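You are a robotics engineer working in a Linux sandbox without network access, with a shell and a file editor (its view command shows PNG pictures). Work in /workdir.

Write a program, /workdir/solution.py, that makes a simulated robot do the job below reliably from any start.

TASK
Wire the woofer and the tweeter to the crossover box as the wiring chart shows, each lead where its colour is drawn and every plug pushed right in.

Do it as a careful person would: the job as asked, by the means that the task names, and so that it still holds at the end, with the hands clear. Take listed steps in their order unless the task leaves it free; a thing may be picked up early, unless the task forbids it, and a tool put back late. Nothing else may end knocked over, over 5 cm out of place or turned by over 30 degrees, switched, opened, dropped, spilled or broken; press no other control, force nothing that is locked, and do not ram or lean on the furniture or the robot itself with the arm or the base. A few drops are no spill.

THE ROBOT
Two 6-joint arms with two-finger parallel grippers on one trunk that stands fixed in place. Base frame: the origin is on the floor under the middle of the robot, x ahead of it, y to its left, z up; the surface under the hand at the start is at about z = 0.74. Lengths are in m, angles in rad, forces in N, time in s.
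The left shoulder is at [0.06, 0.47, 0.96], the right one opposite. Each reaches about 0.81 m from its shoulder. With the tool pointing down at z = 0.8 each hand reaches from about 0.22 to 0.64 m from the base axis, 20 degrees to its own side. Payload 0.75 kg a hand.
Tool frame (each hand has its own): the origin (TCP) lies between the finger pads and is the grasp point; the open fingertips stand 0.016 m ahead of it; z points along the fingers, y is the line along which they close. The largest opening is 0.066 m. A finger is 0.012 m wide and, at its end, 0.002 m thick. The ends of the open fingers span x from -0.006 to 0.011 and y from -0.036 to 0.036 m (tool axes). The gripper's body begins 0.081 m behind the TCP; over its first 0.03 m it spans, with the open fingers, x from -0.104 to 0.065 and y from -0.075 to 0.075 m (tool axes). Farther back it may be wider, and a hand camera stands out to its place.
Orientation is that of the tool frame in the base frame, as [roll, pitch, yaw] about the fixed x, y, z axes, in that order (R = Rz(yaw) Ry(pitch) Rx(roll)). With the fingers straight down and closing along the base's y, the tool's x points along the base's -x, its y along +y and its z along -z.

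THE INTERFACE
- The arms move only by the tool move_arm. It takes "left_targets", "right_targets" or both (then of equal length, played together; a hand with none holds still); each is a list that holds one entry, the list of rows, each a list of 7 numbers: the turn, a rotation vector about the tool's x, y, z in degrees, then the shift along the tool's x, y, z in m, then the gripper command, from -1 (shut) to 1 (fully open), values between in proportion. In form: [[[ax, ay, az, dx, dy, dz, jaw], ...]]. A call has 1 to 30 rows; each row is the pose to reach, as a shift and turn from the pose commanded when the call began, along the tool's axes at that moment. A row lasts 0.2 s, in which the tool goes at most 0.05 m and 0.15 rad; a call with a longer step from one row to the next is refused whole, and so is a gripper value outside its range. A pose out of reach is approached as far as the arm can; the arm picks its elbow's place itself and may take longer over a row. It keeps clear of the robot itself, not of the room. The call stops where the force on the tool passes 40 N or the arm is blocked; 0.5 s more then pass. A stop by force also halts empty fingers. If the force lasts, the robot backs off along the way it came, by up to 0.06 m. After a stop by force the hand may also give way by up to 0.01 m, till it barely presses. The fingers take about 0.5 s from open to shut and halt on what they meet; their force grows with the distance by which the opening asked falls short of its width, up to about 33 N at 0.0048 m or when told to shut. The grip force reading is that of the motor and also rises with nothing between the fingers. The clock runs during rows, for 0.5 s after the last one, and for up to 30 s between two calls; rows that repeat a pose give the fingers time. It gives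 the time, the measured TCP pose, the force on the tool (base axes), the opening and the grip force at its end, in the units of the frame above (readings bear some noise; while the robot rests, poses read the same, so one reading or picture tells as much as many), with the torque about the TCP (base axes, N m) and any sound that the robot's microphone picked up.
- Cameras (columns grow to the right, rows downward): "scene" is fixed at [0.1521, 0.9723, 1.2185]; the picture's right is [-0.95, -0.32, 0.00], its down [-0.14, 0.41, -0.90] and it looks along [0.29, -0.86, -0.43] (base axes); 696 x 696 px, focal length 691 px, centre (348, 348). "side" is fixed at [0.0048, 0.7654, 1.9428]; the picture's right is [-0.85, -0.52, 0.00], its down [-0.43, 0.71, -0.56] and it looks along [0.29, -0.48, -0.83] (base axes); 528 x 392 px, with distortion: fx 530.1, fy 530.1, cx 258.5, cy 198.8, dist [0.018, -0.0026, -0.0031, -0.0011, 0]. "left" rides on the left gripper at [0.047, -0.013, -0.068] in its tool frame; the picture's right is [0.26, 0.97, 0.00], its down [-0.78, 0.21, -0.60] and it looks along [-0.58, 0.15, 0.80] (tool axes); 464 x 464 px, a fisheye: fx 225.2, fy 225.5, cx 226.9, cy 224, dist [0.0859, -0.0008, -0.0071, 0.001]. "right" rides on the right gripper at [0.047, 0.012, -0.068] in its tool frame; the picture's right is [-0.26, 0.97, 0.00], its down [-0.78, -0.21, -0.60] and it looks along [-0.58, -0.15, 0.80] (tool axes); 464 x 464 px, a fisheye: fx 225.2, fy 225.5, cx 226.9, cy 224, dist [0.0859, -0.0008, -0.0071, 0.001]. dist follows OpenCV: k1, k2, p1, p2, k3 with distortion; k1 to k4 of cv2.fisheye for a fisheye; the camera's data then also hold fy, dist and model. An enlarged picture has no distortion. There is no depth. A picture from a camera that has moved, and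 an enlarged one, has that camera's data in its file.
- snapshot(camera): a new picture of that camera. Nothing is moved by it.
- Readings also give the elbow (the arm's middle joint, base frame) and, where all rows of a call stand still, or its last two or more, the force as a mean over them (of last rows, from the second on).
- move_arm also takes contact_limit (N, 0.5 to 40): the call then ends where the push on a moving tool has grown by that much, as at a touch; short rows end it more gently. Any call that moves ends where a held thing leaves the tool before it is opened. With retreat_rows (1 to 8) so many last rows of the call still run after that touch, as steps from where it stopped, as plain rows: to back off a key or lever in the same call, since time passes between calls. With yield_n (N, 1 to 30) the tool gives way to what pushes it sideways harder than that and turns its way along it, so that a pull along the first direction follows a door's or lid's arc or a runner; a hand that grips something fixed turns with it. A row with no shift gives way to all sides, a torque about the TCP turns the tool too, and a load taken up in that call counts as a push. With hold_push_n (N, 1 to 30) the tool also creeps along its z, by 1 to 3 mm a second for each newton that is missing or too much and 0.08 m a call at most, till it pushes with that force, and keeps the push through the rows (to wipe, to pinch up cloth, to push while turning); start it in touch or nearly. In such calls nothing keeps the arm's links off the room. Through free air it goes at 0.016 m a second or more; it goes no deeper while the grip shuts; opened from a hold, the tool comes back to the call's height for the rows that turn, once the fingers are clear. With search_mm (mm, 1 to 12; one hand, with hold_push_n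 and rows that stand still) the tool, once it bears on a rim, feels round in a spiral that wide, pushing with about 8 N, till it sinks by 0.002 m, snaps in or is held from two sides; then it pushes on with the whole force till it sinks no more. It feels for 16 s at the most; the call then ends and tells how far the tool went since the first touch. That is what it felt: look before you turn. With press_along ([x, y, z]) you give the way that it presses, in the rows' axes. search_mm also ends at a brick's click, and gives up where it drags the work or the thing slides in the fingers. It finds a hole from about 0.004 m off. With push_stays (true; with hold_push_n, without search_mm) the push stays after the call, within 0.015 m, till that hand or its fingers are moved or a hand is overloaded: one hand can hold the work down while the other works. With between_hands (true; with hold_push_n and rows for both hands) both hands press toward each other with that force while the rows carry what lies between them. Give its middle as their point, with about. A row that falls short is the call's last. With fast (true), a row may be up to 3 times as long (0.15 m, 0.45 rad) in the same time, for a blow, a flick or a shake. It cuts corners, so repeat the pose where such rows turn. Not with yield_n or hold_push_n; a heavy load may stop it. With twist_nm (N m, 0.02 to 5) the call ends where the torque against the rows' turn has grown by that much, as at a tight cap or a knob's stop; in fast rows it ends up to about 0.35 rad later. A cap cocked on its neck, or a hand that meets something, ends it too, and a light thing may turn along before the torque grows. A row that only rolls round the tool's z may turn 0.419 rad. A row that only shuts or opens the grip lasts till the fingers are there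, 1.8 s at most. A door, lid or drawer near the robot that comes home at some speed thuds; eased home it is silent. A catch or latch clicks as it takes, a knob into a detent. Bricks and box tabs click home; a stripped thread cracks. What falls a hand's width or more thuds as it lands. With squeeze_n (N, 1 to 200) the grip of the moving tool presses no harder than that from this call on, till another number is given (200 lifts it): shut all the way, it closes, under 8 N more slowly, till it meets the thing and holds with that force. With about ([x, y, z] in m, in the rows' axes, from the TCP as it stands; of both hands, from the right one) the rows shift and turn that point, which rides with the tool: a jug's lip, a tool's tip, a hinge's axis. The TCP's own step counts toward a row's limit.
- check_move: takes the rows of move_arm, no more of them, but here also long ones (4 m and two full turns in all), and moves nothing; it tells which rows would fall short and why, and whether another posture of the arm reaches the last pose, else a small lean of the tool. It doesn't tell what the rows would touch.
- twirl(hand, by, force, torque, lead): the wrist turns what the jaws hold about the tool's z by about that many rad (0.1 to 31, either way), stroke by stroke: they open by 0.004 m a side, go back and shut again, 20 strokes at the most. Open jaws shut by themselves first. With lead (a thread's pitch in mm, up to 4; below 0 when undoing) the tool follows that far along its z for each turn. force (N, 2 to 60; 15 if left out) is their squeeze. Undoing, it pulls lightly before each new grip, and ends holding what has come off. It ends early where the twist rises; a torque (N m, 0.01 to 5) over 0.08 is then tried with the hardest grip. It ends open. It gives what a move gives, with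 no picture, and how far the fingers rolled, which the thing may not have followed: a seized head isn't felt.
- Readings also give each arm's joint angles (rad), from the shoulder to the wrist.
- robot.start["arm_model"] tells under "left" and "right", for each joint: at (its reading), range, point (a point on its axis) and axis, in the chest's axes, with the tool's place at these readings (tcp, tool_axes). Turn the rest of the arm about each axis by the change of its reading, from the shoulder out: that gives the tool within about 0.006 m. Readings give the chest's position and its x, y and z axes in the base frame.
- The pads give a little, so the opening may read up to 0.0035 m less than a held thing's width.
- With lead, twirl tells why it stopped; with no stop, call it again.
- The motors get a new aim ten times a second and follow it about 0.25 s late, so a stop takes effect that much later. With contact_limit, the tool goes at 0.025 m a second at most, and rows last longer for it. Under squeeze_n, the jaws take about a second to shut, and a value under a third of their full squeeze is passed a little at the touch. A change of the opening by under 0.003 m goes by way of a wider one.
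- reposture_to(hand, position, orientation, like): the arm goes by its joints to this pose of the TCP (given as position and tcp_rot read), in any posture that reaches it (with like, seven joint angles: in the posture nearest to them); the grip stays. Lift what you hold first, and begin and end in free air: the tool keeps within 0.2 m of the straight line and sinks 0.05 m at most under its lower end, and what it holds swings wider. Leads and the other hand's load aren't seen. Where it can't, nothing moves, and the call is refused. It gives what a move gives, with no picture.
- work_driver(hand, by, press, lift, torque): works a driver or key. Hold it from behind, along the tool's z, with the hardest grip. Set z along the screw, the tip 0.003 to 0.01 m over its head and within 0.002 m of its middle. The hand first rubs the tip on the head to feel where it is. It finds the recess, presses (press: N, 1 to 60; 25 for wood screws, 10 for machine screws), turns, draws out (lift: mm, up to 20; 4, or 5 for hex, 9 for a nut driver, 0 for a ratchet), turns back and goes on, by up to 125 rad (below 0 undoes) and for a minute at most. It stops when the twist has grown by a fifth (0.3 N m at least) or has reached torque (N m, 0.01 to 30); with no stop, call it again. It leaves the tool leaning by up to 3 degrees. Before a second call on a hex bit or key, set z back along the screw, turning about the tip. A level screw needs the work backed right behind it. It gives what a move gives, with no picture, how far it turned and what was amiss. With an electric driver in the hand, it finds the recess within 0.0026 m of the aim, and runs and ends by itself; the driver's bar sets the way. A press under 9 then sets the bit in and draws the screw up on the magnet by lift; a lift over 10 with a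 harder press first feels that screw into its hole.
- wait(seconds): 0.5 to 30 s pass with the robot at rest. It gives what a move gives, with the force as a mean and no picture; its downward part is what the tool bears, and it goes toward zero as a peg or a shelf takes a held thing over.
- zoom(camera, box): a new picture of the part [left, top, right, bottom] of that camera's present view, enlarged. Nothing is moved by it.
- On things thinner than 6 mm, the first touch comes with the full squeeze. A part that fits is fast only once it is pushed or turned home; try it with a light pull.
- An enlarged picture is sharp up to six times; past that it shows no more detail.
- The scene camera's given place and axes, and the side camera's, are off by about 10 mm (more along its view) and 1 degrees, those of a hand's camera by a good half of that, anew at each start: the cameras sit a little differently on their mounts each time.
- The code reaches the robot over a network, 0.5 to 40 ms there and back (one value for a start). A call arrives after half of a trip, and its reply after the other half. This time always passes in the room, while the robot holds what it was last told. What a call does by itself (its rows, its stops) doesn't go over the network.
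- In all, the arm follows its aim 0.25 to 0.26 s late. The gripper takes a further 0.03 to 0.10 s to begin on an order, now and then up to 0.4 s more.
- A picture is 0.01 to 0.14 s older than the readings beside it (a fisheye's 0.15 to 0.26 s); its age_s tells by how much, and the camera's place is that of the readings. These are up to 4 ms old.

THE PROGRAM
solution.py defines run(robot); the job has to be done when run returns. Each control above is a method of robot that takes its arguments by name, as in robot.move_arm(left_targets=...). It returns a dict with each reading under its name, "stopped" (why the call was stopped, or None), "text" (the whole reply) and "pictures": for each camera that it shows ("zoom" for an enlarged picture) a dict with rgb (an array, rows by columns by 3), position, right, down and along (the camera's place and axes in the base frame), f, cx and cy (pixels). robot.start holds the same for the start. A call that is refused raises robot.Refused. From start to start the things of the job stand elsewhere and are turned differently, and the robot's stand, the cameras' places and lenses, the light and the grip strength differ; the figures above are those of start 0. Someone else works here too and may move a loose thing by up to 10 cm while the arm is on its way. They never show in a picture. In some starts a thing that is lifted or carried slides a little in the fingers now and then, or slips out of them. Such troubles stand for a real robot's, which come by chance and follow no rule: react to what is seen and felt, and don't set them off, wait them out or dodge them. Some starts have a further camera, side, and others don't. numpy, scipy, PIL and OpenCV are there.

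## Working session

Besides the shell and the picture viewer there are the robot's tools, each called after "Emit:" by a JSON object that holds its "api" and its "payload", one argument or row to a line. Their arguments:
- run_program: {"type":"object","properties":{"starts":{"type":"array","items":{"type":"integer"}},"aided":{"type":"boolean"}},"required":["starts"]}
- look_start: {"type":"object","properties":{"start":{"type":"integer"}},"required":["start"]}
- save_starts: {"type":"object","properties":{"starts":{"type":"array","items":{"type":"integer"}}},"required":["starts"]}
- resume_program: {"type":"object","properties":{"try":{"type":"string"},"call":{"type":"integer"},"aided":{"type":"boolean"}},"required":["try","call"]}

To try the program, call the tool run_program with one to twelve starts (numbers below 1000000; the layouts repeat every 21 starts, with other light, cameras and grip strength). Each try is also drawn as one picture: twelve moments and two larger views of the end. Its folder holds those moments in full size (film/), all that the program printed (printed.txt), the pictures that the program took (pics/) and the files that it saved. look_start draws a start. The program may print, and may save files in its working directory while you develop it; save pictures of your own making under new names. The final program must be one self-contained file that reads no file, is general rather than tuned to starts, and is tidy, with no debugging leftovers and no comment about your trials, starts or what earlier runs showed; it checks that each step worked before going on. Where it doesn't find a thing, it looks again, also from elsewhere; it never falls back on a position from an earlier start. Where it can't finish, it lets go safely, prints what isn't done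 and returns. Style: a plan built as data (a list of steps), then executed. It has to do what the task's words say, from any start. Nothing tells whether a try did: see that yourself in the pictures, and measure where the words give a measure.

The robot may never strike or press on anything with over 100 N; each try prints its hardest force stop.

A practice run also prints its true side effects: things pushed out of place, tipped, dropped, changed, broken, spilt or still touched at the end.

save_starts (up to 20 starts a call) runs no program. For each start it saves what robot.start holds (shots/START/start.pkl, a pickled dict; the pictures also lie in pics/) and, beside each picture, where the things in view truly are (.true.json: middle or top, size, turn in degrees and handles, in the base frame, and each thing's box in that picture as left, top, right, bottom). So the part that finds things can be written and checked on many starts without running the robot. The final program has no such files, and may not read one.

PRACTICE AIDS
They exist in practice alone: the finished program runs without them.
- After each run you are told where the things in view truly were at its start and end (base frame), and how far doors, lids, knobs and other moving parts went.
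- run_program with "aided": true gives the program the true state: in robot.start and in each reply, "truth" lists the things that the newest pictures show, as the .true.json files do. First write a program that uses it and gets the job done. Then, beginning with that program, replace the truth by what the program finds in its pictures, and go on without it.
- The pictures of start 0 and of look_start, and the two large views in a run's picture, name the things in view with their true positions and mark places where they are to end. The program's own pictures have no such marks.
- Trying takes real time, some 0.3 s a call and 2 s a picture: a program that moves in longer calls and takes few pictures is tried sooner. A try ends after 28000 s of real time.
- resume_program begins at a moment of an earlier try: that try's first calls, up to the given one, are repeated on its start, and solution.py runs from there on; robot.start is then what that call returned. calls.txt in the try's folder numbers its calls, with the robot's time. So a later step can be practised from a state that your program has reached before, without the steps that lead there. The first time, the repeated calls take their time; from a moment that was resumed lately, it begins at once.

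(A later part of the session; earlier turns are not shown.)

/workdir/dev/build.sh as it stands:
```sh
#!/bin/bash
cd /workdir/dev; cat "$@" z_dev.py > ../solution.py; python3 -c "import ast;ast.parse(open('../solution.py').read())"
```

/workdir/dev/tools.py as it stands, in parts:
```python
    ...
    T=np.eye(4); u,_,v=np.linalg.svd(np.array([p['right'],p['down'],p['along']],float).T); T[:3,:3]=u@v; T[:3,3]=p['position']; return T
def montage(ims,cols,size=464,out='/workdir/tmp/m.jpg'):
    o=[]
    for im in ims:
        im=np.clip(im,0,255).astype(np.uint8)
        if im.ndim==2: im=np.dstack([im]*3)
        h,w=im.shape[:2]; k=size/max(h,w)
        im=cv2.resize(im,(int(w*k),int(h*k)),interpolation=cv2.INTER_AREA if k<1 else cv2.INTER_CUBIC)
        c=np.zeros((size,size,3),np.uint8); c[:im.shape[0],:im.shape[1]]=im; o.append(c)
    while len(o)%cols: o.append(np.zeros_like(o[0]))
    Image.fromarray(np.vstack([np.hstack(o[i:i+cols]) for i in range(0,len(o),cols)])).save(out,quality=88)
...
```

Emit:
{"api": "run_program", "payload": {
  "starts": [1113,1114,1115,1116,1117,1118,1119,1120,1121,1122,1123,1124],
  "aided": false
}}

```text
start 1113: the program ran to its end; ended at 516 s after 445 calls; force stops 0; side effects: none; picture: runs/034_start1113/film.png
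truly, at the start (base frame, m): red test lead middle [0.346, 0.389, 0.743]; red plug middle [0.413, 0.482, 0.746], turned -56.0 degrees; red plug middle [0.457, 0.415, 0.746], turned -56.0 degrees; black test lead middle [0.321, 0.172, 0.743]; black plug middle [0.385, 0.268, 0.746], turned -54.0 degrees; black plug middle [0.432, 0.203, 0.746], turned -54.0 degrees; yellow test lead middle [0.337, 0.053, 0.743]; yellow plug middle [0.441, 0.101, 0.746], turned -85.0 degrees; yellow plug middle [0.447, 0.022, 0.746], turned -85.0 degrees; blue test lead middle [0.26, -0.128, 0.742]; blue plug middle [0.357, -0.067, 0.746], turned -78.0 degrees; blue plug middle [0.374, -0.145, 0.746], turned -78.0 degrees; crossover box middle [0.573, 0.135, 0.782], turned -90.0 degrees; tweeter test box middle [0.597, -0.122, 0.784], turned -89.0 degrees; woofer test box middle [0.595, 0.369, 0.784], turned -86.0 degrees
truly, at the end (base frame, m): red test lead middle [0.396, 0.309, 0.759]; red plug middle [0.508, 0.389, 0.78], turned -87.0 degrees; red plug middle [0.487, 0.226, 0.78], turned -90.0 degrees; black test lead middle [0.398, 0.259, 0.759]; black plug middle [0.511, 0.337, 0.78], turned -86.0 degrees; black plug middle [0.487, 0.174, 0.78], turned -90.0 degrees; yellow test lead middle [0.413, -0.029, 0.758]; yellow plug middle [0.487, 0.097, 0.78], turned -90.0 degrees; yellow plug middle [0.511, -0.148, 0.78], turned -89.0 degrees; blue test lead middle [0.396, -0.031, 0.759]; blue plug middle [0.487, 0.045, 0.78], turned -90.0 degrees; blue plug middle [0.51, -0.097, 0.78], turned -89.0 degrees; thumb nut middle [0.36, -0.435, 0.747], turned -90.0 degrees; thumb nut middle [0.39, -0.51, 0.747], turned -90.0 degrees; grey coil middle [0.44, -0.425, 0.749], turned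 -65.0 degrees; thumb nut middle [0.46, -0.51, 0.747], turned -90.0 degrees
All eight plugs are right in.

start 1114: the program ran to its end; ended at 572 s after 505 calls; force stops 0; side effects: none; picture: runs/034_start1114/film.png
truly, at the start (base frame, m): red test lead middle [0.306, 0.187, 0.743]; red plug middle [0.399, 0.24, 0.746], turned -81.0 degrees; red plug middle [0.427, 0.166, 0.746], turned -85.0 degrees; black test lead middle [0.311, 0.172, 0.744]; black plug middle [0.423, 0.202, 0.746], turned -98.0 degrees; black plug middle [0.413, 0.121, 0.746], turned -95.0 degrees; yellow test lead middle [0.301, -0.121, 0.743]; yellow plug middle [0.391, -0.049, 0.746], turned -72.0 degrees; yellow plug middle [0.416, -0.125, 0.746], turned -72.0 degrees; blue test lead middle [0.283, -0.309, 0.743]; blue plug middle [0.364, -0.227, 0.746], turned -65.0 degrees; blue plug middle [0.397, -0.3, 0.746], turned -65.0 degrees; crossover box middle [0.546, -0.009, 0.782], turned -89.0 degrees; woofer test box middle [0.548, 0.227, 0.784], turned -92.0 degrees; tweeter test box middle [0.532, -0.274, 0.784], turned -94.0 degrees
truly, at the end (base frame, m): red test lead middle [0.363, 0.154, 0.762]; red plug middle [0.463, 0.256, 0.78], turned -91.0 degrees; red plug middle [0.458, 0.079, 0.78], turned -89.0 degrees; black test lead middle [0.362, 0.125, 0.762]; black plug middle [0.462, 0.204, 0.78], turned -92.0 degrees; black plug middle [0.459, 0.027, 0.78], turned -89.0 degrees; yellow test lead middle [0.363, -0.167, 0.763]; yellow plug middle [0.461, -0.049, 0.78], turned -89.0 degrees; yellow plug middle [0.444, -0.293, 0.78], turned -94.0 degrees; blue test lead middle [0.352, -0.165, 0.76]; blue plug middle [0.462, -0.101, 0.78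], turned -89.0 degrees; blue plug middle [0.448, -0.241, 0.78], turned -94.0 degrees; thumb nut middle [0.31, -0.585, 0.747], turned -90.0 degrees; grey coil middle [0.39, -0.575, 0.749], turned -65.0 degrees; new diaphragm middle [0.335, 0.605, 0.748], turned -98.0 degrees; cream coil middle [0.485, -0.555, 0.753], turned -105.0 degrees
the black plug in LOW -: a lead pulls at the black plug
All eight plugs are right in.

start 1115: the program ran to its end; ended at 559 s after 470 calls; force stops 0; side effects: none; picture: runs/034_start1115/film.png
truly, at the start (base frame, m): red test lead middle [0.401, 0.451, 0.743]; red plug middle [0.506, 0.498, 0.746], turned -87.0 degrees; red plug middle [0.511, 0.418, 0.746], turned -87.0 degrees; black test lead middle [0.336, 0.23, 0.743]; black plug middle [0.451, 0.234, 0.746], turned -109.0 degrees; black plug middle [0.425, 0.158, 0.746], turned -109.0 degrees; yellow test lead middle [0.355, 0.094, 0.743]; yellow plug middle [0.47, 0.098, 0.746], turned -109.0 degrees; yellow plug middle [0.444, 0.022, 0.746], turned -109.0 degrees; blue test lead middle [0.379, -0.035, 0.743]; blue plug middle [0.49, -0.061, 0.746], turned -124.0 degrees; blue plug middle [0.446, -0.128, 0.746], turned -124.0 degrees; tweeter test box middle [0.644, -0.12, 0.784], turned -94.0 degrees; woofer test box middle [0.637, 0.381, 0.784], turned -93.0 degrees; crossover box middle [0.65, 0.135, 0.782], turned -90.0 degrees
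truly, at the end (base frame, m): red test lead middle [0.46, 0.317, 0.761]; red plug middle [0.552, 0.411, 0.78], turned -93.0 degrees; red plug middle [0.564, 0.225, 0.78], turned -90.0 degrees; black test lead middle [0.459, 0.265, 0.759]; black plug middle [0.55, 0.359, 0.78], turned -93.0 degrees; black plug middle [0.564, 0.173, 0.78], turned -90.0 degrees; yellow test lead middle [0.469, -0.018, 0.762]; yellow plug middle [0.564, 0.097, 0.78], turned -90.0 degrees; yellow plug middle [0.557, -0.141, 0.78], turned -94.0 degrees; blue test lead middle [0.457, -0.027, 0.762]; blue plug middle [0.564, 0.045, 0.78], turned -90.0 degrees; blue plug middle [0.56, -0.089, 0.78], turned -94.0 degrees; thumb nut middle [0.41, -0.435, 0.747], turned -90.0 degrees; thumb nut middle [0.44, -0.51, 0.747], turned -90.0 degrees; grey coil middle [0.49, -0.425, 0.749], turned -65.0 degrees; thumb nut middle [0.51, -0.51, 0.747], turned -90.0 degrees
All eight plugs are right in.

start 1116: the program ran to its end; ended at 543 s after 478 calls; force stops 0; side effects: none; picture: runs/034_start1116/film.png
truly, at the start (base frame, m): red test lead middle [0.316, 0.106, 0.743]; red plug middle [0.404, 0.18, 0.746], turned -70.0 degrees; red plug middle [0.431, 0.104, 0.746], turned -70.0 degrees; black test lead middle [0.272, -0.022, 0.743]; black plug middle [0.384, -0.002, 0.746], turned -97.0 degrees; black plug middle [0.372, -0.085, 0.747], turned -104.0 degrees; yellow test lead middle [0.32, -0.128, 0.743]; yellow plug middle [0.431, -0.126, 0.746], turned -110.0 degrees; yellow plug middle [0.411, -0.205, 0.746], turned -111.0 degrees; blue test lead middle [0.284, -0.259, 0.743]; blue plug middle [0.398, -0.251, 0.746], turned -106.0 degrees; blue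 plug middle [0.376, -0.328, 0.746], turned -106.0 degrees; woofer test box middle [0.6, 0.185, 0.784], turned -90.0 degrees; crossover box middle [0.588, -0.069, 0.782], turned -89.0 degrees; tweeter test box middle [0.595, -0.325, 0.784], turned -93.0 degrees
truly, at the end (base frame, m): red test lead middle [0.41, 0.118, 0.759]; red plug middle [0.514, 0.211, 0.78], turned -90.0 degrees; red plug middle [0.502, 0.02, 0.78], turned -89.0 degrees; black test lead middle [0.41, 0.067, 0.76]; black plug middle [0.514, 0.159, 0.78], turned -90.0 degrees; black plug middle [0.502, -0.032, 0.78], turned -90.0 degrees; yellow test lead middle [0.414, -0.227, 0.763]; yellow plug middle [0.503, -0.108, 0.78], turned -89.0 degrees; yellow plug middle [0.508, -0.347, 0.78], turned -93.0 degrees; blue test lead middle [0.403, -0.226, 0.76]; blue plug middle [0.504, -0.16, 0.78], turned -89.0 degrees; blue plug middle [0.51, -0.295, 0.78], turned -93.0 degrees; new diaphragm middle [0.385, 0.555, 0.748], turned -98.0 degrees; thumb nut middle [0.36, -0.635, 0.747], turned -90.0 degrees; grey coil middle [0.44, -0.625, 0.749], turned -65.0 degrees; reject tray middle [0.525, 0.535, 0.752], turned -90.0 degrees
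All eight plugs are right in.

start 1117: the program ran to its end; ended at 567 s after 489 calls; force stops 0; side effects: none; picture: runs/034_start1117/film.png
truly, at the start (base frame, m): red test lead middle [0.316, 0.208, 0.743]; red plug middle [0.402, 0.284, 0.746], turned -69.0 degrees; red plug middle [0.431, 0.209, 0.746], turned -69.0 degrees; black test lead middle [0.29, 0.049, 0.743]; black plug middle [0.391, 0.104, 0.746], turned -82.0 degrees; black plug middle [0.403, 0.025, 0.746], turned -82.0 degrees; yellow test lead middle [0.329, -0.106, 0.743]; yellow plug middle [0.408, -0.023, 0.746], turned -64.0 degrees; yellow plug middle [0.443, -0.095, 0.746], turned -64.0 degrees; blue test lead middle [0.294, -0.243, 0.743]; blue plug middle [0.401, -0.204, 0.746], turned -90.0 degrees; blue plug middle [0.401, -0.284, 0.746], turned -90.0 degrees; tweeter test box middle [0.585, -0.221, 0.784], turned -84.0 degrees; crossover box middle [0.583, 0.024, 0.782], turned -88.0 degrees; woofer test box middle [0.577, 0.271, 0.784], turned -90.0 degrees
truly, at the end (base frame, m): red test lead middle [0.395, 0.203, 0.759]; red plug middle [0.491, 0.297, 0.78], turned -89.0 degrees; red plug middle [0.495, 0.111, 0.78], turned -88.0 degrees; black test lead middle [0.393, 0.152, 0.766]; black plug middle [0.491, 0.245, 0.78], turned -89.0 degrees; black plug middle [0.497, 0.059, 0.78], turned -88.0 degrees; yellow test lead middle [0.411, -0.14, 0.764]; yellow plug middle [0.499, -0.017, 0.78], turned -88.0 degrees; yellow plug middle [0.503, -0.255, 0.78], turned -84.0 degrees; blue test lead middle [0.396, -0.139, 0.76]; blue plug middle [0.501, -0.069, 0.78], turned -88.0 degrees; blue plug middle [0.497, -0.204, 0.78], turned -84.0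 degrees; thumb nut middle [0.36, -0.535, 0.747], turned -90.0 degrees; grey coil middle [0.44, -0.525, 0.749], turned -65.0 degrees; thumb nut middle [0.39, -0.61, 0.747], turned -90.0 degrees; new diaphragm middle [0.385, 0.655, 0.748], turned -98.0 degrees
All eight plugs are right in.

start 1118: the program ran to its end; ended at 561 s after 481 calls; force stops 0; side effects: none; picture: runs/034_start1118/film.png
truly, at the start (base frame, m): red test lead middle [0.257, 0.288, 0.743]; red plug middle [0.372, 0.287, 0.746], turned -111.0 degrees; red plug middle [0.344, 0.212, 0.746], turned -111.0 degrees; black test lead middle [0.244, 0.102, 0.743]; black plug middle [0.357, 0.125, 0.746], turned -99.0 degrees; black plug middle [0.344, 0.046, 0.746], turned -99.0 degrees; yellow test lead middle [0.273, -0.093, 0.743]; yellow plug middle [0.377, -0.043, 0.746], turned -85.0 degrees; yellow plug middle [0.384, -0.122, 0.746], turned -85.0 degrees; blue test lead middle [0.316, -0.339, 0.743]; blue plug middle [0.385, -0.247, 0.746], turned -57.0 degrees; blue plug middle [0.428, -0.314, 0.746], turned -57.0 degrees; woofer test box middle [0.537, 0.224, 0.784], turned -96.0 degrees; tweeter test box middle [0.55, -0.265, 0.784], turned -90.0 degrees; crossover box middle [0.534, -0.026, 0.782], turned -97.0 degrees
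truly, at the end (base frame, m): red test lead middle [0.358, 0.172, 0.761]; red plug middle [0.455, 0.259, 0.78], turned -96.0 degrees; red plug middle [0.46, 0.075, 0.78], turned -97.0 degrees; black test lead middle [0.353, 0.12, 0.759]; black plug middle [0.449, 0.207, 0.78], turned -96.0 degrees; black plug middle [0.453, 0.023, 0.78], turned -97.0 degrees; yellow test lead middle [0.365, -0.172, 0.763]; yellow plug middle [0.444, -0.053, 0.78], turned -97.0 degrees; yellow plug middle [0.464, -0.291, 0.78], turned -90.0 degrees; blue test lead middle [0.348, -0.173, 0.76]; blue plug middle [0.437, -0.104, 0.78], turned -97.0 degrees; blue plug middle [0.464, -0.239, 0.78], turned -90.0 degrees; thumb nut middle [0.31, -0.585, 0.747], turned -90.0 degrees; grey coil middle [0.39, -0.575, 0.749], turned -65.0 degrees; new diaphragm middle [0.335, 0.605, 0.748], turned -98.0 degrees; cream coil middle [0.485, -0.555, 0.753], turned -105.0 degrees
All eight plugs are right in.

start 1119: the program ran to its end; ended at 568 s after 476 calls; force stops 0; side effects: none; picture: runs/034_start1119/film.png
truly, at the start (base frame, m): red test lead middle [0.354, 0.295, 0.745]; red plug middle [0.432, 0.381, 0.746], turned -65.0 degrees; red plug middle [0.467, 0.309, 0.746], turned -61.0 degrees; black test lead middle [0.362, 0.241, 0.743]; black plug middle [0.477, 0.236, 0.746], turned -112.0 degrees; black plug middle [0.446, 0.163, 0.746], turned -113.0 degrees; yellow test lead middle [0.366, 0.015, 0.743]; yellow plug middle [0.475, 0.05, 0.746], turned -93.0 degrees; yellow plug middle [0.472, -0.03, 0.746], turned -93.0 degrees; blue test lead middle [0.366, -0.144, 0.743]; blue plug middle [0.468, -0.09, 0.746], turned -82.0 degrees; blue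 plug middle [0.479, -0.169, 0.746], turned -82.0 degrees; tweeter test box middle [0.644, -0.13, 0.784], turned -95.0 degrees; woofer test box middle [0.63, 0.39, 0.784], turned -91.0 degrees; crossover box middle [0.65, 0.135, 0.782], turned -90.0 degrees
truly, at the end (base frame, m): red test lead middle [0.457, 0.318, 0.758]; red plug middle [0.544, 0.416, 0.78], turned -90.0 degrees; red plug middle [0.564, 0.225, 0.78], turned -90.0 degrees; black test lead middle [0.456, 0.266, 0.759]; black plug middle [0.544, 0.364, 0.78], turned -91.0 degrees; black plug middle [0.564, 0.173, 0.78], turned -90.0 degrees; yellow test lead middle [0.471, -0.023, 0.762]; yellow plug middle [0.564, 0.097, 0.78], turned -90.0 degrees; yellow plug middle [0.556, -0.149, 0.78], turned -95.0 degrees; blue test lead middle [0.46, -0.042, 0.764]; blue plug middle [0.564, 0.045, 0.78], turned -90.0 degrees; blue plug middle [0.56, -0.097, 0.78], turned -95.0 degrees; thumb nut middle [0.41, -0.435, 0.747], turned -90.0 degrees; thumb nut middle [0.44, -0.51, 0.747], turned -90.0 degrees; grey coil middle [0.49, -0.425, 0.749], turned -65.0 degrees; thumb nut middle [0.51, -0.51, 0.747], turned -90.0 degrees
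All eight plugs are right in.

start 1120: the program ran to its end; ended at 572 s after 485 calls; force stops 0; side effects: none; picture: runs/034_start1120/film.png
truly, at the start (base frame, m): red test lead middle [0.333, 0.431, 0.743]; red plug middle [0.448, 0.436, 0.746], turned -108.0 degrees; red plug middle [0.423, 0.36, 0.746], turned -108.0 degrees; black test lead middle [0.308, 0.213, 0.743]; black plug middle [0.423, 0.218, 0.746], turned -108.0 degrees; black plug middle [0.398, 0.142, 0.746], turned -108.0 degrees; yellow test lead middle [0.295, 0.07, 0.743]; yellow plug middle [0.409, 0.082, 0.746], turned -105.0 degrees; yellow plug middle [0.389, 0.005, 0.746], turned -104.0 degrees; blue test lead middle [0.296, -0.148, 0.743]; blue plug middle [0.41, -0.139, 0.746], turned -106.0 degrees; blue plug middle [0.388, -0.216, 0.746], turned -106.0 degrees; woofer test box middle [0.588, 0.325, 0.784], turned -98.0 degrees; tweeter test box middle [0.587, -0.154, 0.784], turned -99.0 degrees; crossover box middle [0.6, 0.085, 0.782], turned -90.0 degrees
truly, at the end (base frame, m): red test lead middle [0.412, 0.27, 0.761]; red plug middle [0.506, 0.362, 0.78], turned -98.0 degrees; red plug middle [0.514, 0.175, 0.78], turned -90.0 degrees; black test lead middle [0.41, 0.219, 0.759]; black plug middle [0.499, 0.311, 0.78], turned -97.0 degrees; black plug middle [0.514, 0.123, 0.78], turned -90.0 degrees; yellow test lead middle [0.409, -0.053, 0.764]; yellow plug middle [0.514, 0.047, 0.78], turned -90.0 degrees; yellow plug middle [0.498, -0.167, 0.78], turned -99.0 degrees; blue test lead middle [0.406, -0.052, 0.76]; blue plug middle [0.514, -0.005, 0.78], turned -90.0 degrees; blue plug middle [0.506, -0.115, 0.78], turned -99.0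 degrees; thumb nut middle [0.36, -0.485, 0.747], turned -90.0 degrees; grey coil middle [0.44, -0.475, 0.749], turned -65.0 degrees; thumb nut middle [0.39, -0.56, 0.747], turned -90.0 degrees; thumb nut middle [0.46, -0.56, 0.747], turned -90.0 degrees
All eight plugs are right in.

start 1121: the program ran to its end; ended at 768 s after 590 calls; force stops 0; side effects: none; picture: runs/034_start1121/film.png
truly, at the start (base frame, m): red test lead middle [0.257, 0.428, 0.742]; red plug middle [0.37, 0.407, 0.746], turned -121.0 degrees; red plug middle [0.328, 0.338, 0.746], turned -121.0 degrees; black test lead middle [0.279, 0.213, 0.743]; black plug middle [0.393, 0.232, 0.746], turned -101.0 degrees; black plug middle [0.378, 0.153, 0.746], turned -101.0 degrees; yellow test lead middle [0.315, 0.014, 0.743]; yellow plug middle [0.42, 0.06, 0.746], turned -87.0 degrees; yellow plug middle [0.425, -0.02, 0.746], turned -87.0 degrees; blue test lead middle [0.254, -0.055, 0.743]; blue plug middle [0.367, -0.081, 0.746], turned -121.0 degrees; blue plug middle [0.322, -0.147, 0.746], turned -125.0 degrees; woofer test box middle [0.575, 0.39, 0.784], turned -89.0 degrees; tweeter test box middle [0.585, -0.105, 0.784], turned -88.0 degrees; crossover box middle [0.582, 0.134, 0.782], turned -94.0 degrees
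truly, at the end (base frame, m): red test lead middle [0.401, 0.323, 0.76]; red plug middle [0.489, 0.415, 0.78], turned -89.0 degrees; red plug middle [0.512, 0.232, 0.78], turned -96.0 degrees; black test lead middle [0.4, 0.263, 0.758]; black plug middle [0.489, 0.363, 0.78], turned -89.0 degrees; black plug middle [0.506, 0.181, 0.78], turned -96.0 degrees; yellow test lead middle [0.411, -0.013, 0.763]; yellow plug middle [0.498, 0.105, 0.78], turned -96.0 degrees; yellow plug middle [0.501, -0.134, 0.78], turned -88.0 degrees; blue test lead middle [0.393, -0.013, 0.76]; blue plug middle [0.493, 0.053, 0.78], turned -96.0 degrees; blue plug middle [0.498, -0.082, 0.78], turned -88.0 degrees; thumb nut middle [0.36, -0.435, 0.747], turned -90.0 degrees; thumb nut middle [0.39, -0.51, 0.747], turned -90.0 degrees; grey coil middle [0.44, -0.425, 0.749], turned -65.0 degrees; thumb nut middle [0.46, -0.51, 0.747], turned -90.0 degrees
the black plug in LOW -: the black plug is not right in the socket LOW -
the black plug in LOW -: the black plug is not where it lay
the black plug in LOW -: the black plug could not be made out
the black plug in LOW -: the black plug could not be made out
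All eight plugs are right in.

start 1122: the program ran to its end; ended at 589 s after 494 calls; force stops 0; side effects: none; picture: runs/034_start1122/film.png
truly, at the start (base frame, m): red test lead middle [0.342, 0.136, 0.743]; red plug middle [0.445, 0.187, 0.746], turned -84.0 degrees; red plug middle [0.453, 0.107, 0.746], turned -84.0 degrees; black test lead middle [0.357, -0.044, 0.743]; black plug middle [0.446, 0.028, 0.746], turned -71.0 degrees; black plug middle [0.472, -0.047, 0.746], turned -71.0 degrees; yellow test lead middle [0.347, -0.166, 0.743]; yellow plug middle [0.439, -0.097, 0.746], turned -73.0 degrees; yellow plug middle [0.462, -0.173, 0.746], turned -73.0 degrees; blue test lead middle [0.406, -0.316, 0.743]; blue plug middle [0.518, -0.342, 0.746], turned -123.0 degrees; blue plug middle [0.475, -0.409, 0.746], turned -123.0 degrees; tweeter test box middle [0.649, -0.296, 0.784], turned -90.0 degrees
truly, at the end (base frame, m): red test lead middle [0.464, 0.123, 0.759]; red plug middle [0.557, 0.221, 0.78], turned -91.0 degrees; red plug middle [0.564, 0.025, 0.78], turned -90.0 degrees; black test lead middle [0.463, 0.07, 0.761]; black plug middle [0.556, 0.169, 0.78], turned -91.0 degrees; black plug middle [0.564, -0.027, 0.78], turned -90.0 degrees; yellow test lead middle [0.468, -0.212, 0.765]; yellow plug middle [0.564, -0.103, 0.78], turned -90.0 degrees; yellow plug middle [0.563, -0.322, 0.78], turned -90.0 degrees; blue test lead middle [0.461, -0.209, 0.761]; blue plug middle [0.564, -0.155, 0.78], turned -90.0 degrees; blue plug middle [0.563, -0.27, 0.78], turned -90.0 degrees; new diaphragm middle [0.435, 0.555, 0.748], turned -98.0 degrees; thumb nut middle [0.41, -0.635, 0.747], turned -90.0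 degrees; grey coil middle [0.49, -0.625, 0.749], turned -65.0 degrees; reject tray middle [0.575, 0.535, 0.752], turned -90.0 degrees
All eight plugs are right in.

start 1123: the program ran to its end; ended at 516 s after 448 calls; force stops 0; side effects: none; picture: runs/034_start1123/film.png
truly, at the start (base frame, m): red test lead middle [0.24, 0.198, 0.741]; red plug middle [0.35, 0.233, 0.746], turned -93.0 degrees; red plug middle [0.346, 0.153, 0.746], turned -93.0 degrees; black test lead middle [0.303, 0.105, 0.743]; black plug middle [0.424, 0.113, 0.746], turned -116.0 degrees; black plug middle [0.389, 0.041, 0.746], turned -116.0 degrees; yellow test lead middle [0.313, -0.079, 0.743]; yellow plug middle [0.422, -0.042, 0.746], turned -91.0 degrees; yellow plug middle [0.42, -0.122, 0.746], turned -91.0 degrees; blue test lead middle [0.36, -0.209, 0.743]; blue plug middle [0.469, -0.171, 0.746], turned -91.0 degrees; blue plug middle [0.467, -0.251, 0.746], turned -91.0 degrees; woofer test box middle [0.572, 0.217, 0.784], turned -89.0 degrees; crossover box middle [0.592, -0.027, 0.782], turned -90.0 degrees; tweeter test box middle [0.59, -0.289, 0.784], turned -91.0 degrees
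truly, at the end (base frame, m): red test lead middle [0.397, 0.147, 0.76]; red plug middle [0.486, 0.242, 0.78], turned -89.0 degrees; red plug middle [0.506, 0.063, 0.78], turned -90.0 degrees; black test lead middle [0.399, 0.085, 0.759]; black plug middle [0.486, 0.19, 0.78], turned -89.0 degrees; black plug middle [0.506, 0.011, 0.78], turned -90.0 degrees; yellow test lead middle [0.413, -0.186, 0.773]; yellow plug middle [0.507, -0.065, 0.78], turned -89.0 degrees; yellow plug middle [0.504, -0.312, 0.78], turned -92.0 degrees; blue test lead middle [0.406, -0.186, 0.762]; blue plug middle [0.507, -0.117, 0.78], turned -90.0 degrees; blue plug middle [0.505, -0.261, 0.78], turned -91.0 degrees; thumb nut middle [0.36, -0.585, 0.747], turned -90.0 degrees; new diaphragm middle [0.385, 0.605, 0.748], turned -98.0 degrees; grey coil middle [0.44, -0.575, 0.749], turned -65.0 degrees; thumb nut middle [0.39, -0.66, 0.747], turned -90.0 degrees
All eight plugs are right in.

start 1124: the program ran to its end; ended at 546 s after 474 calls; force stops 0; side effects: none; picture: runs/034_start1124/film.png
truly, at the start (base frame, m): red test lead middle [0.383, 0.411, 0.743]; red plug middle [0.498, 0.399, 0.746], turned -116.0 degrees; red plug middle [0.462, 0.327, 0.746], turned -116.0 degrees; black test lead middle [0.309, 0.139, 0.743]; black plug middle [0.42, 0.108, 0.746], turned -126.0 degrees; black plug middle [0.373, 0.043, 0.746], turned -126.0 degrees; yellow test lead middle [0.332, -0.132, 0.743]; yellow plug middle [0.425, -0.065, 0.746], turned -75.0 degrees; yellow plug middle [0.446, -0.142, 0.746], turned -74.0 degrees; blue test lead middle [0.27, -0.262, 0.743]; blue plug middle [0.344, -0.173, 0.746], turned -60.0 degrees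; blue plug middle [0.383, -0.244, 0.746], turned -61.0 degrees; tweeter test box middle [0.589, -0.229, 0.784], turned -89.0 degrees; crossover box middle [0.591, 0.022, 0.782], turned -91.0 degrees
truly, at the end (base frame, m): red test lead middle [0.402, 0.198, 0.761]; red plug middle [0.499, 0.286, 0.78], turned -89.0 degrees; red plug middle [0.507, 0.114, 0.78], turned -92.0 degrees; black test lead middle [0.402, 0.149, 0.759]; black plug middle [0.5, 0.234, 0.78], turned -89.0 degrees; black plug middle [0.506, 0.062, 0.78], turned -92.0 degrees; yellow test lead middle [0.415, -0.135, 0.763]; yellow plug middle [0.504, -0.014, 0.78], turned -91.0 degrees; yellow plug middle [0.503, -0.257, 0.78], turned -89.0 degrees; blue test lead middle [0.4, -0.134, 0.76]; blue plug middle [0.503, -0.066, 0.78], turned -91.0 degrees; blue plug middle [0.502, -0.205, 0.78], turned -89.0 degrees; thumb nut middle [0.36, -0.535, 0.747], turned -90.0 degrees; grey coil middle [0.44, -0.525, 0.749], turned -65.0 degrees; thumb nut middle [0.39, -0.61, 0.747], turned -90.0 degrees; thumb nut middle [0.46, -0.61, 0.747], turned -90.0 degrees
All eight plugs are right in.
```

View /workdir/runs/034_start1121/film.png

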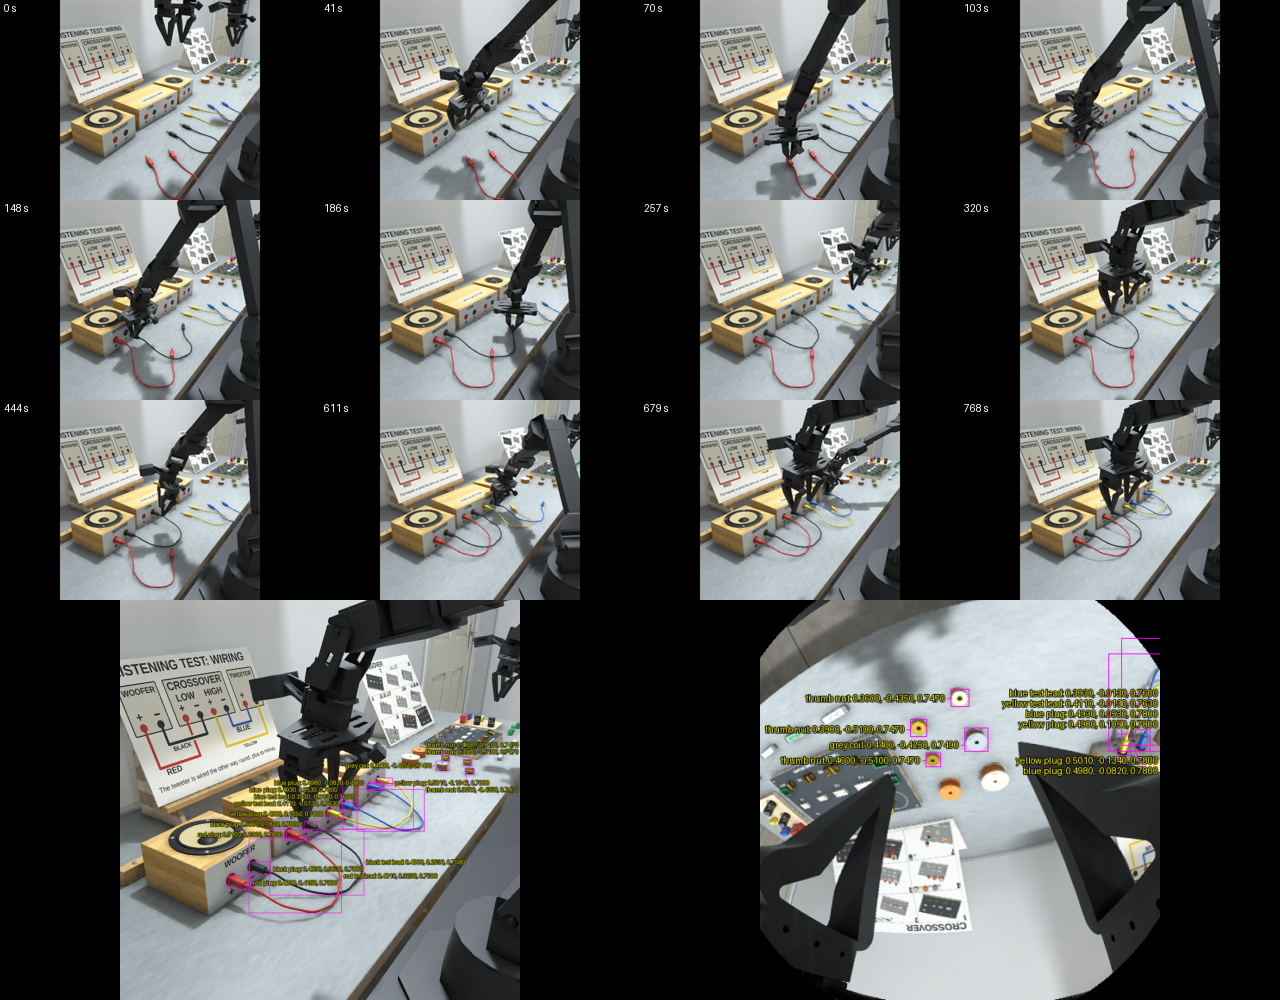

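```bash
cd /workdir/runs/034_start1121; ls; ls pics | wc -l; ls pics | head -20; sed -n 1,12p calls.txt | cut -c1-300; cat printed.txt; cat /workdir/dev/show.py
```

```text
calls.txt
film
film.png
pics
printed.txt
solution.py
266
000_left.json
000_left.png
000_right.json
000_right.png
000_scene.json
000_scene.png
000_side.json
000_side.png
002_left.json
002_left.png
005_right.json
005_right.png
007_zoom.json
007_zoom.png
008_zoom.json
008_zoom.png
011_zoom.json
011_zoom.png
012_zoom.json
012_zoom.png
1 2.6 s move_arm
2 2.6 s snapshot
3 7.0 s move_arm
4 7.0 s snapshot
5 9.9 s move_arm
6 9.9 s zoom
7 10.1 s zoom
8 13.1 s move_arm
9 13.1 s zoom
10 13.2 s zoom
11 17.3 s move_arm
12 20.0 s move_arm
the black plug in LOW -: the black plug is not right in the socket LOW -
the black plug in LOW -: the black plug is not where it lay
the black plug in LOW -: the black plug could not be made out
the black plug in LOW -: the black plug could not be made out
All eight plugs are right in.
"""show.py RUN first last [cols size]: the looks of a run with the fits made on them"""
from tools import *
from types import SimpleNamespace as S
g=ns('a_vision.py')
run=sys.argv[1]
if not os.path.exists('/workdir/runs/'+run): run=os.path.basename(sorted(glob.glob('/workdir/runs/'+run+'*'))[-1])
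L=loadlog(run)
sel=sys.argv[2]
cols=int(sys.argv[3]) if len(sys.argv)>3 else 4; size=int(sys.argv[4]) if len(sys.argv)>4 else 400
looks=[i for i,e in enumerate(L) if e['kind']=='look']
if ':' in sel:
    a,b=sel.split(':'); a=int(a or 0); b=int(b or 10**6)
    pick=looks[a:] if a<0 else [i for i in looks if a<=L[i]['call']<=b]
else: pick=[i for i in looks if str(L[i]['call']) in sel.split(',')]
ims=[]
for i in pick:
    e=L[i]; v=g['View'](pic_of(e),e['tool']@e['mount'])
    v.hidden+=g['hull_mask'](v,g['finger_solids'](e['tool'],e['opening']),1)
    fits=[];txt=f"{e['call']} {e['side']} op{e['opening']*1000:.1f}"
    for f in L[i+1:]:
        if f['kind']=='look': break
        if 'fits' in f:
            fits+=[S(pose=a,points=b,good=c,seen=d) for a,b,c,d in f['fits']]
            if f['kind']=='fit': txt+=f"\n{f['what']} {f['share']:.2f} "+(np.array2string(f['change']*np.r_[[1000]*3,[57.3]*3],precision=1) if 'change' in f else '')
            else: txt+='\n'+' '.join(f"{c} {s:.2f}/{sh:.2f}" for c,s,_,sh in f['found'])
    ims.append(draw(v,fits,hidden=v.hidden,text=txt,gamma=0.7,k=size/464))
montage(ims,min(cols,len(ims)),size)
print(len(ims),'pictures')
```

```bash
cd /workdir/runs/034_start1121; awk '$2>195 && $2<262' calls.txt | tr '\n' ';' | sed 's/ s move_arm/m/g'; ls pics | grep png | sed -n 28,60p | tr '\n' ' '
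```

```text
163 195.1m;164 196.0m;165 196.9m;166 197.8m;167 199.1m;168 199.2 s zoom;169 201.5m;170 201.5 s zoom;171 202.9m;172 204.0m;173 205.1m;174 206.2m;175 207.3m;176 208.5m;177 209.6m;178 210.7m;179 211.8m;180 212.9m;181 214.1m;182 215.2m;183 216.3m;184 217.4m;185 218.6m;186 219.5m;187 221.4m;188 222.3m;189 223.8m;190 223.9 s zoom;191 225.7m;192 227.0m;193 228.1m;194 229.2m;195 230.3m;196 231.7m;197 232.8m;198 233.9m;199 235.0m;200 236.1m;201 237.3m;202 238.4m;203 239.5m;204 240.6m;205 241.7m;206 242.8m;207 243.8m;208 245.5m;209 246.4m;210 247.9m;211 247.9 s zoom;212 249.3m;213 250.4m;214 253.2m;215 253.2 s snapshot;216 256.5m;217 256.5 s snapshot;218 261.2m;082_zoom.png 104_zoom.png 106_zoom.png 109_zoom.png 114_zoom.png 117_zoom.png 125_zoom.png 138_zoom.png 140_zoom.png 163_zoom.png 165_zoom.png 170_zoom.png 173_zoom.png 181_zoom.png 195_zoom.png 197_zoom.png 219_zoom.png 242_zoom.png 246_left.png 249_left.png 252_right.png 256_left.png 259_right.png 261_right.png 265_left.png 267_left.png 269_left.png 273_right.png 275_right.png 278_left.png 280_left.png 284_right.png 287_left.png 
```

```bash
cd /workdir/runs/034_start1121; cat > /workdir/dev/pics.py <<'EOF'
"""pics.py RUN a b [cols size]: the saved pictures of a run"""
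import sys,glob,os,cv2,numpy as np
run=sorted(glob.glob('/workdir/runs/'+sys.argv[1]+'*'))[-1]; a,b=int(sys.argv[2]),int(sys.argv[3])
cols=int(sys.argv[4]) if len(sys.argv)>4 else 4; size=int(sys.argv[5]) if len(sys.argv)>5 else 400
fs=[f for f in sorted(glob.glob(run+'/pics/*.png')) if a<=int(os.path.basename(f).split('_')[0])<=b]
ims=[]
for f in fs:
    im=cv2.resize(cv2.imread(f),(size,size)); im=(255*(im/255.)**0.7).astype(np.uint8)
    cv2.putText(im,os.path.basename(f),(5,18),0,0.6,(0,255,0),2); ims.append(im)
while len(ims)%cols: ims.append(np.zeros_like(ims[0]))
cv2.imwrite('/workdir/tmp/m.jpg',np.vstack([np.hstack(ims[i:i+cols]) for i in range(0,len(ims),cols)]))
print(len(fs))
EOF
python3 /workdir/dev/pics.py 034_start1121 181 242 3 460
```

```text
5
```

View /workdir/tmp/m.jpg

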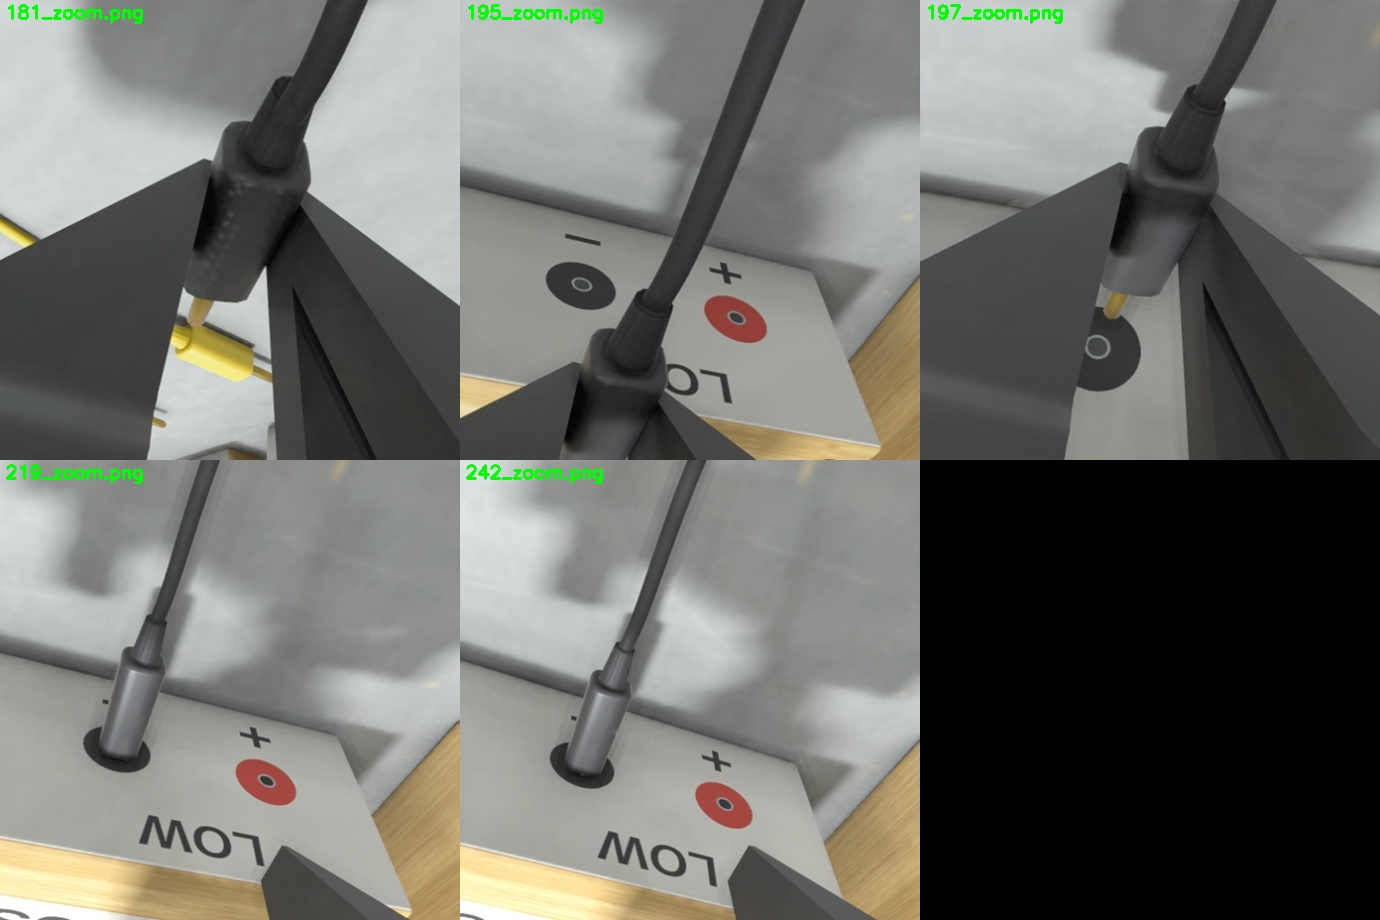

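```bash
cd /workdir/dev && cp ../solution.py old/035/solution_final.py && ./build.sh a_vision.py b_arm.py c_bench.py d_job.py
```

```text
(no output)
```

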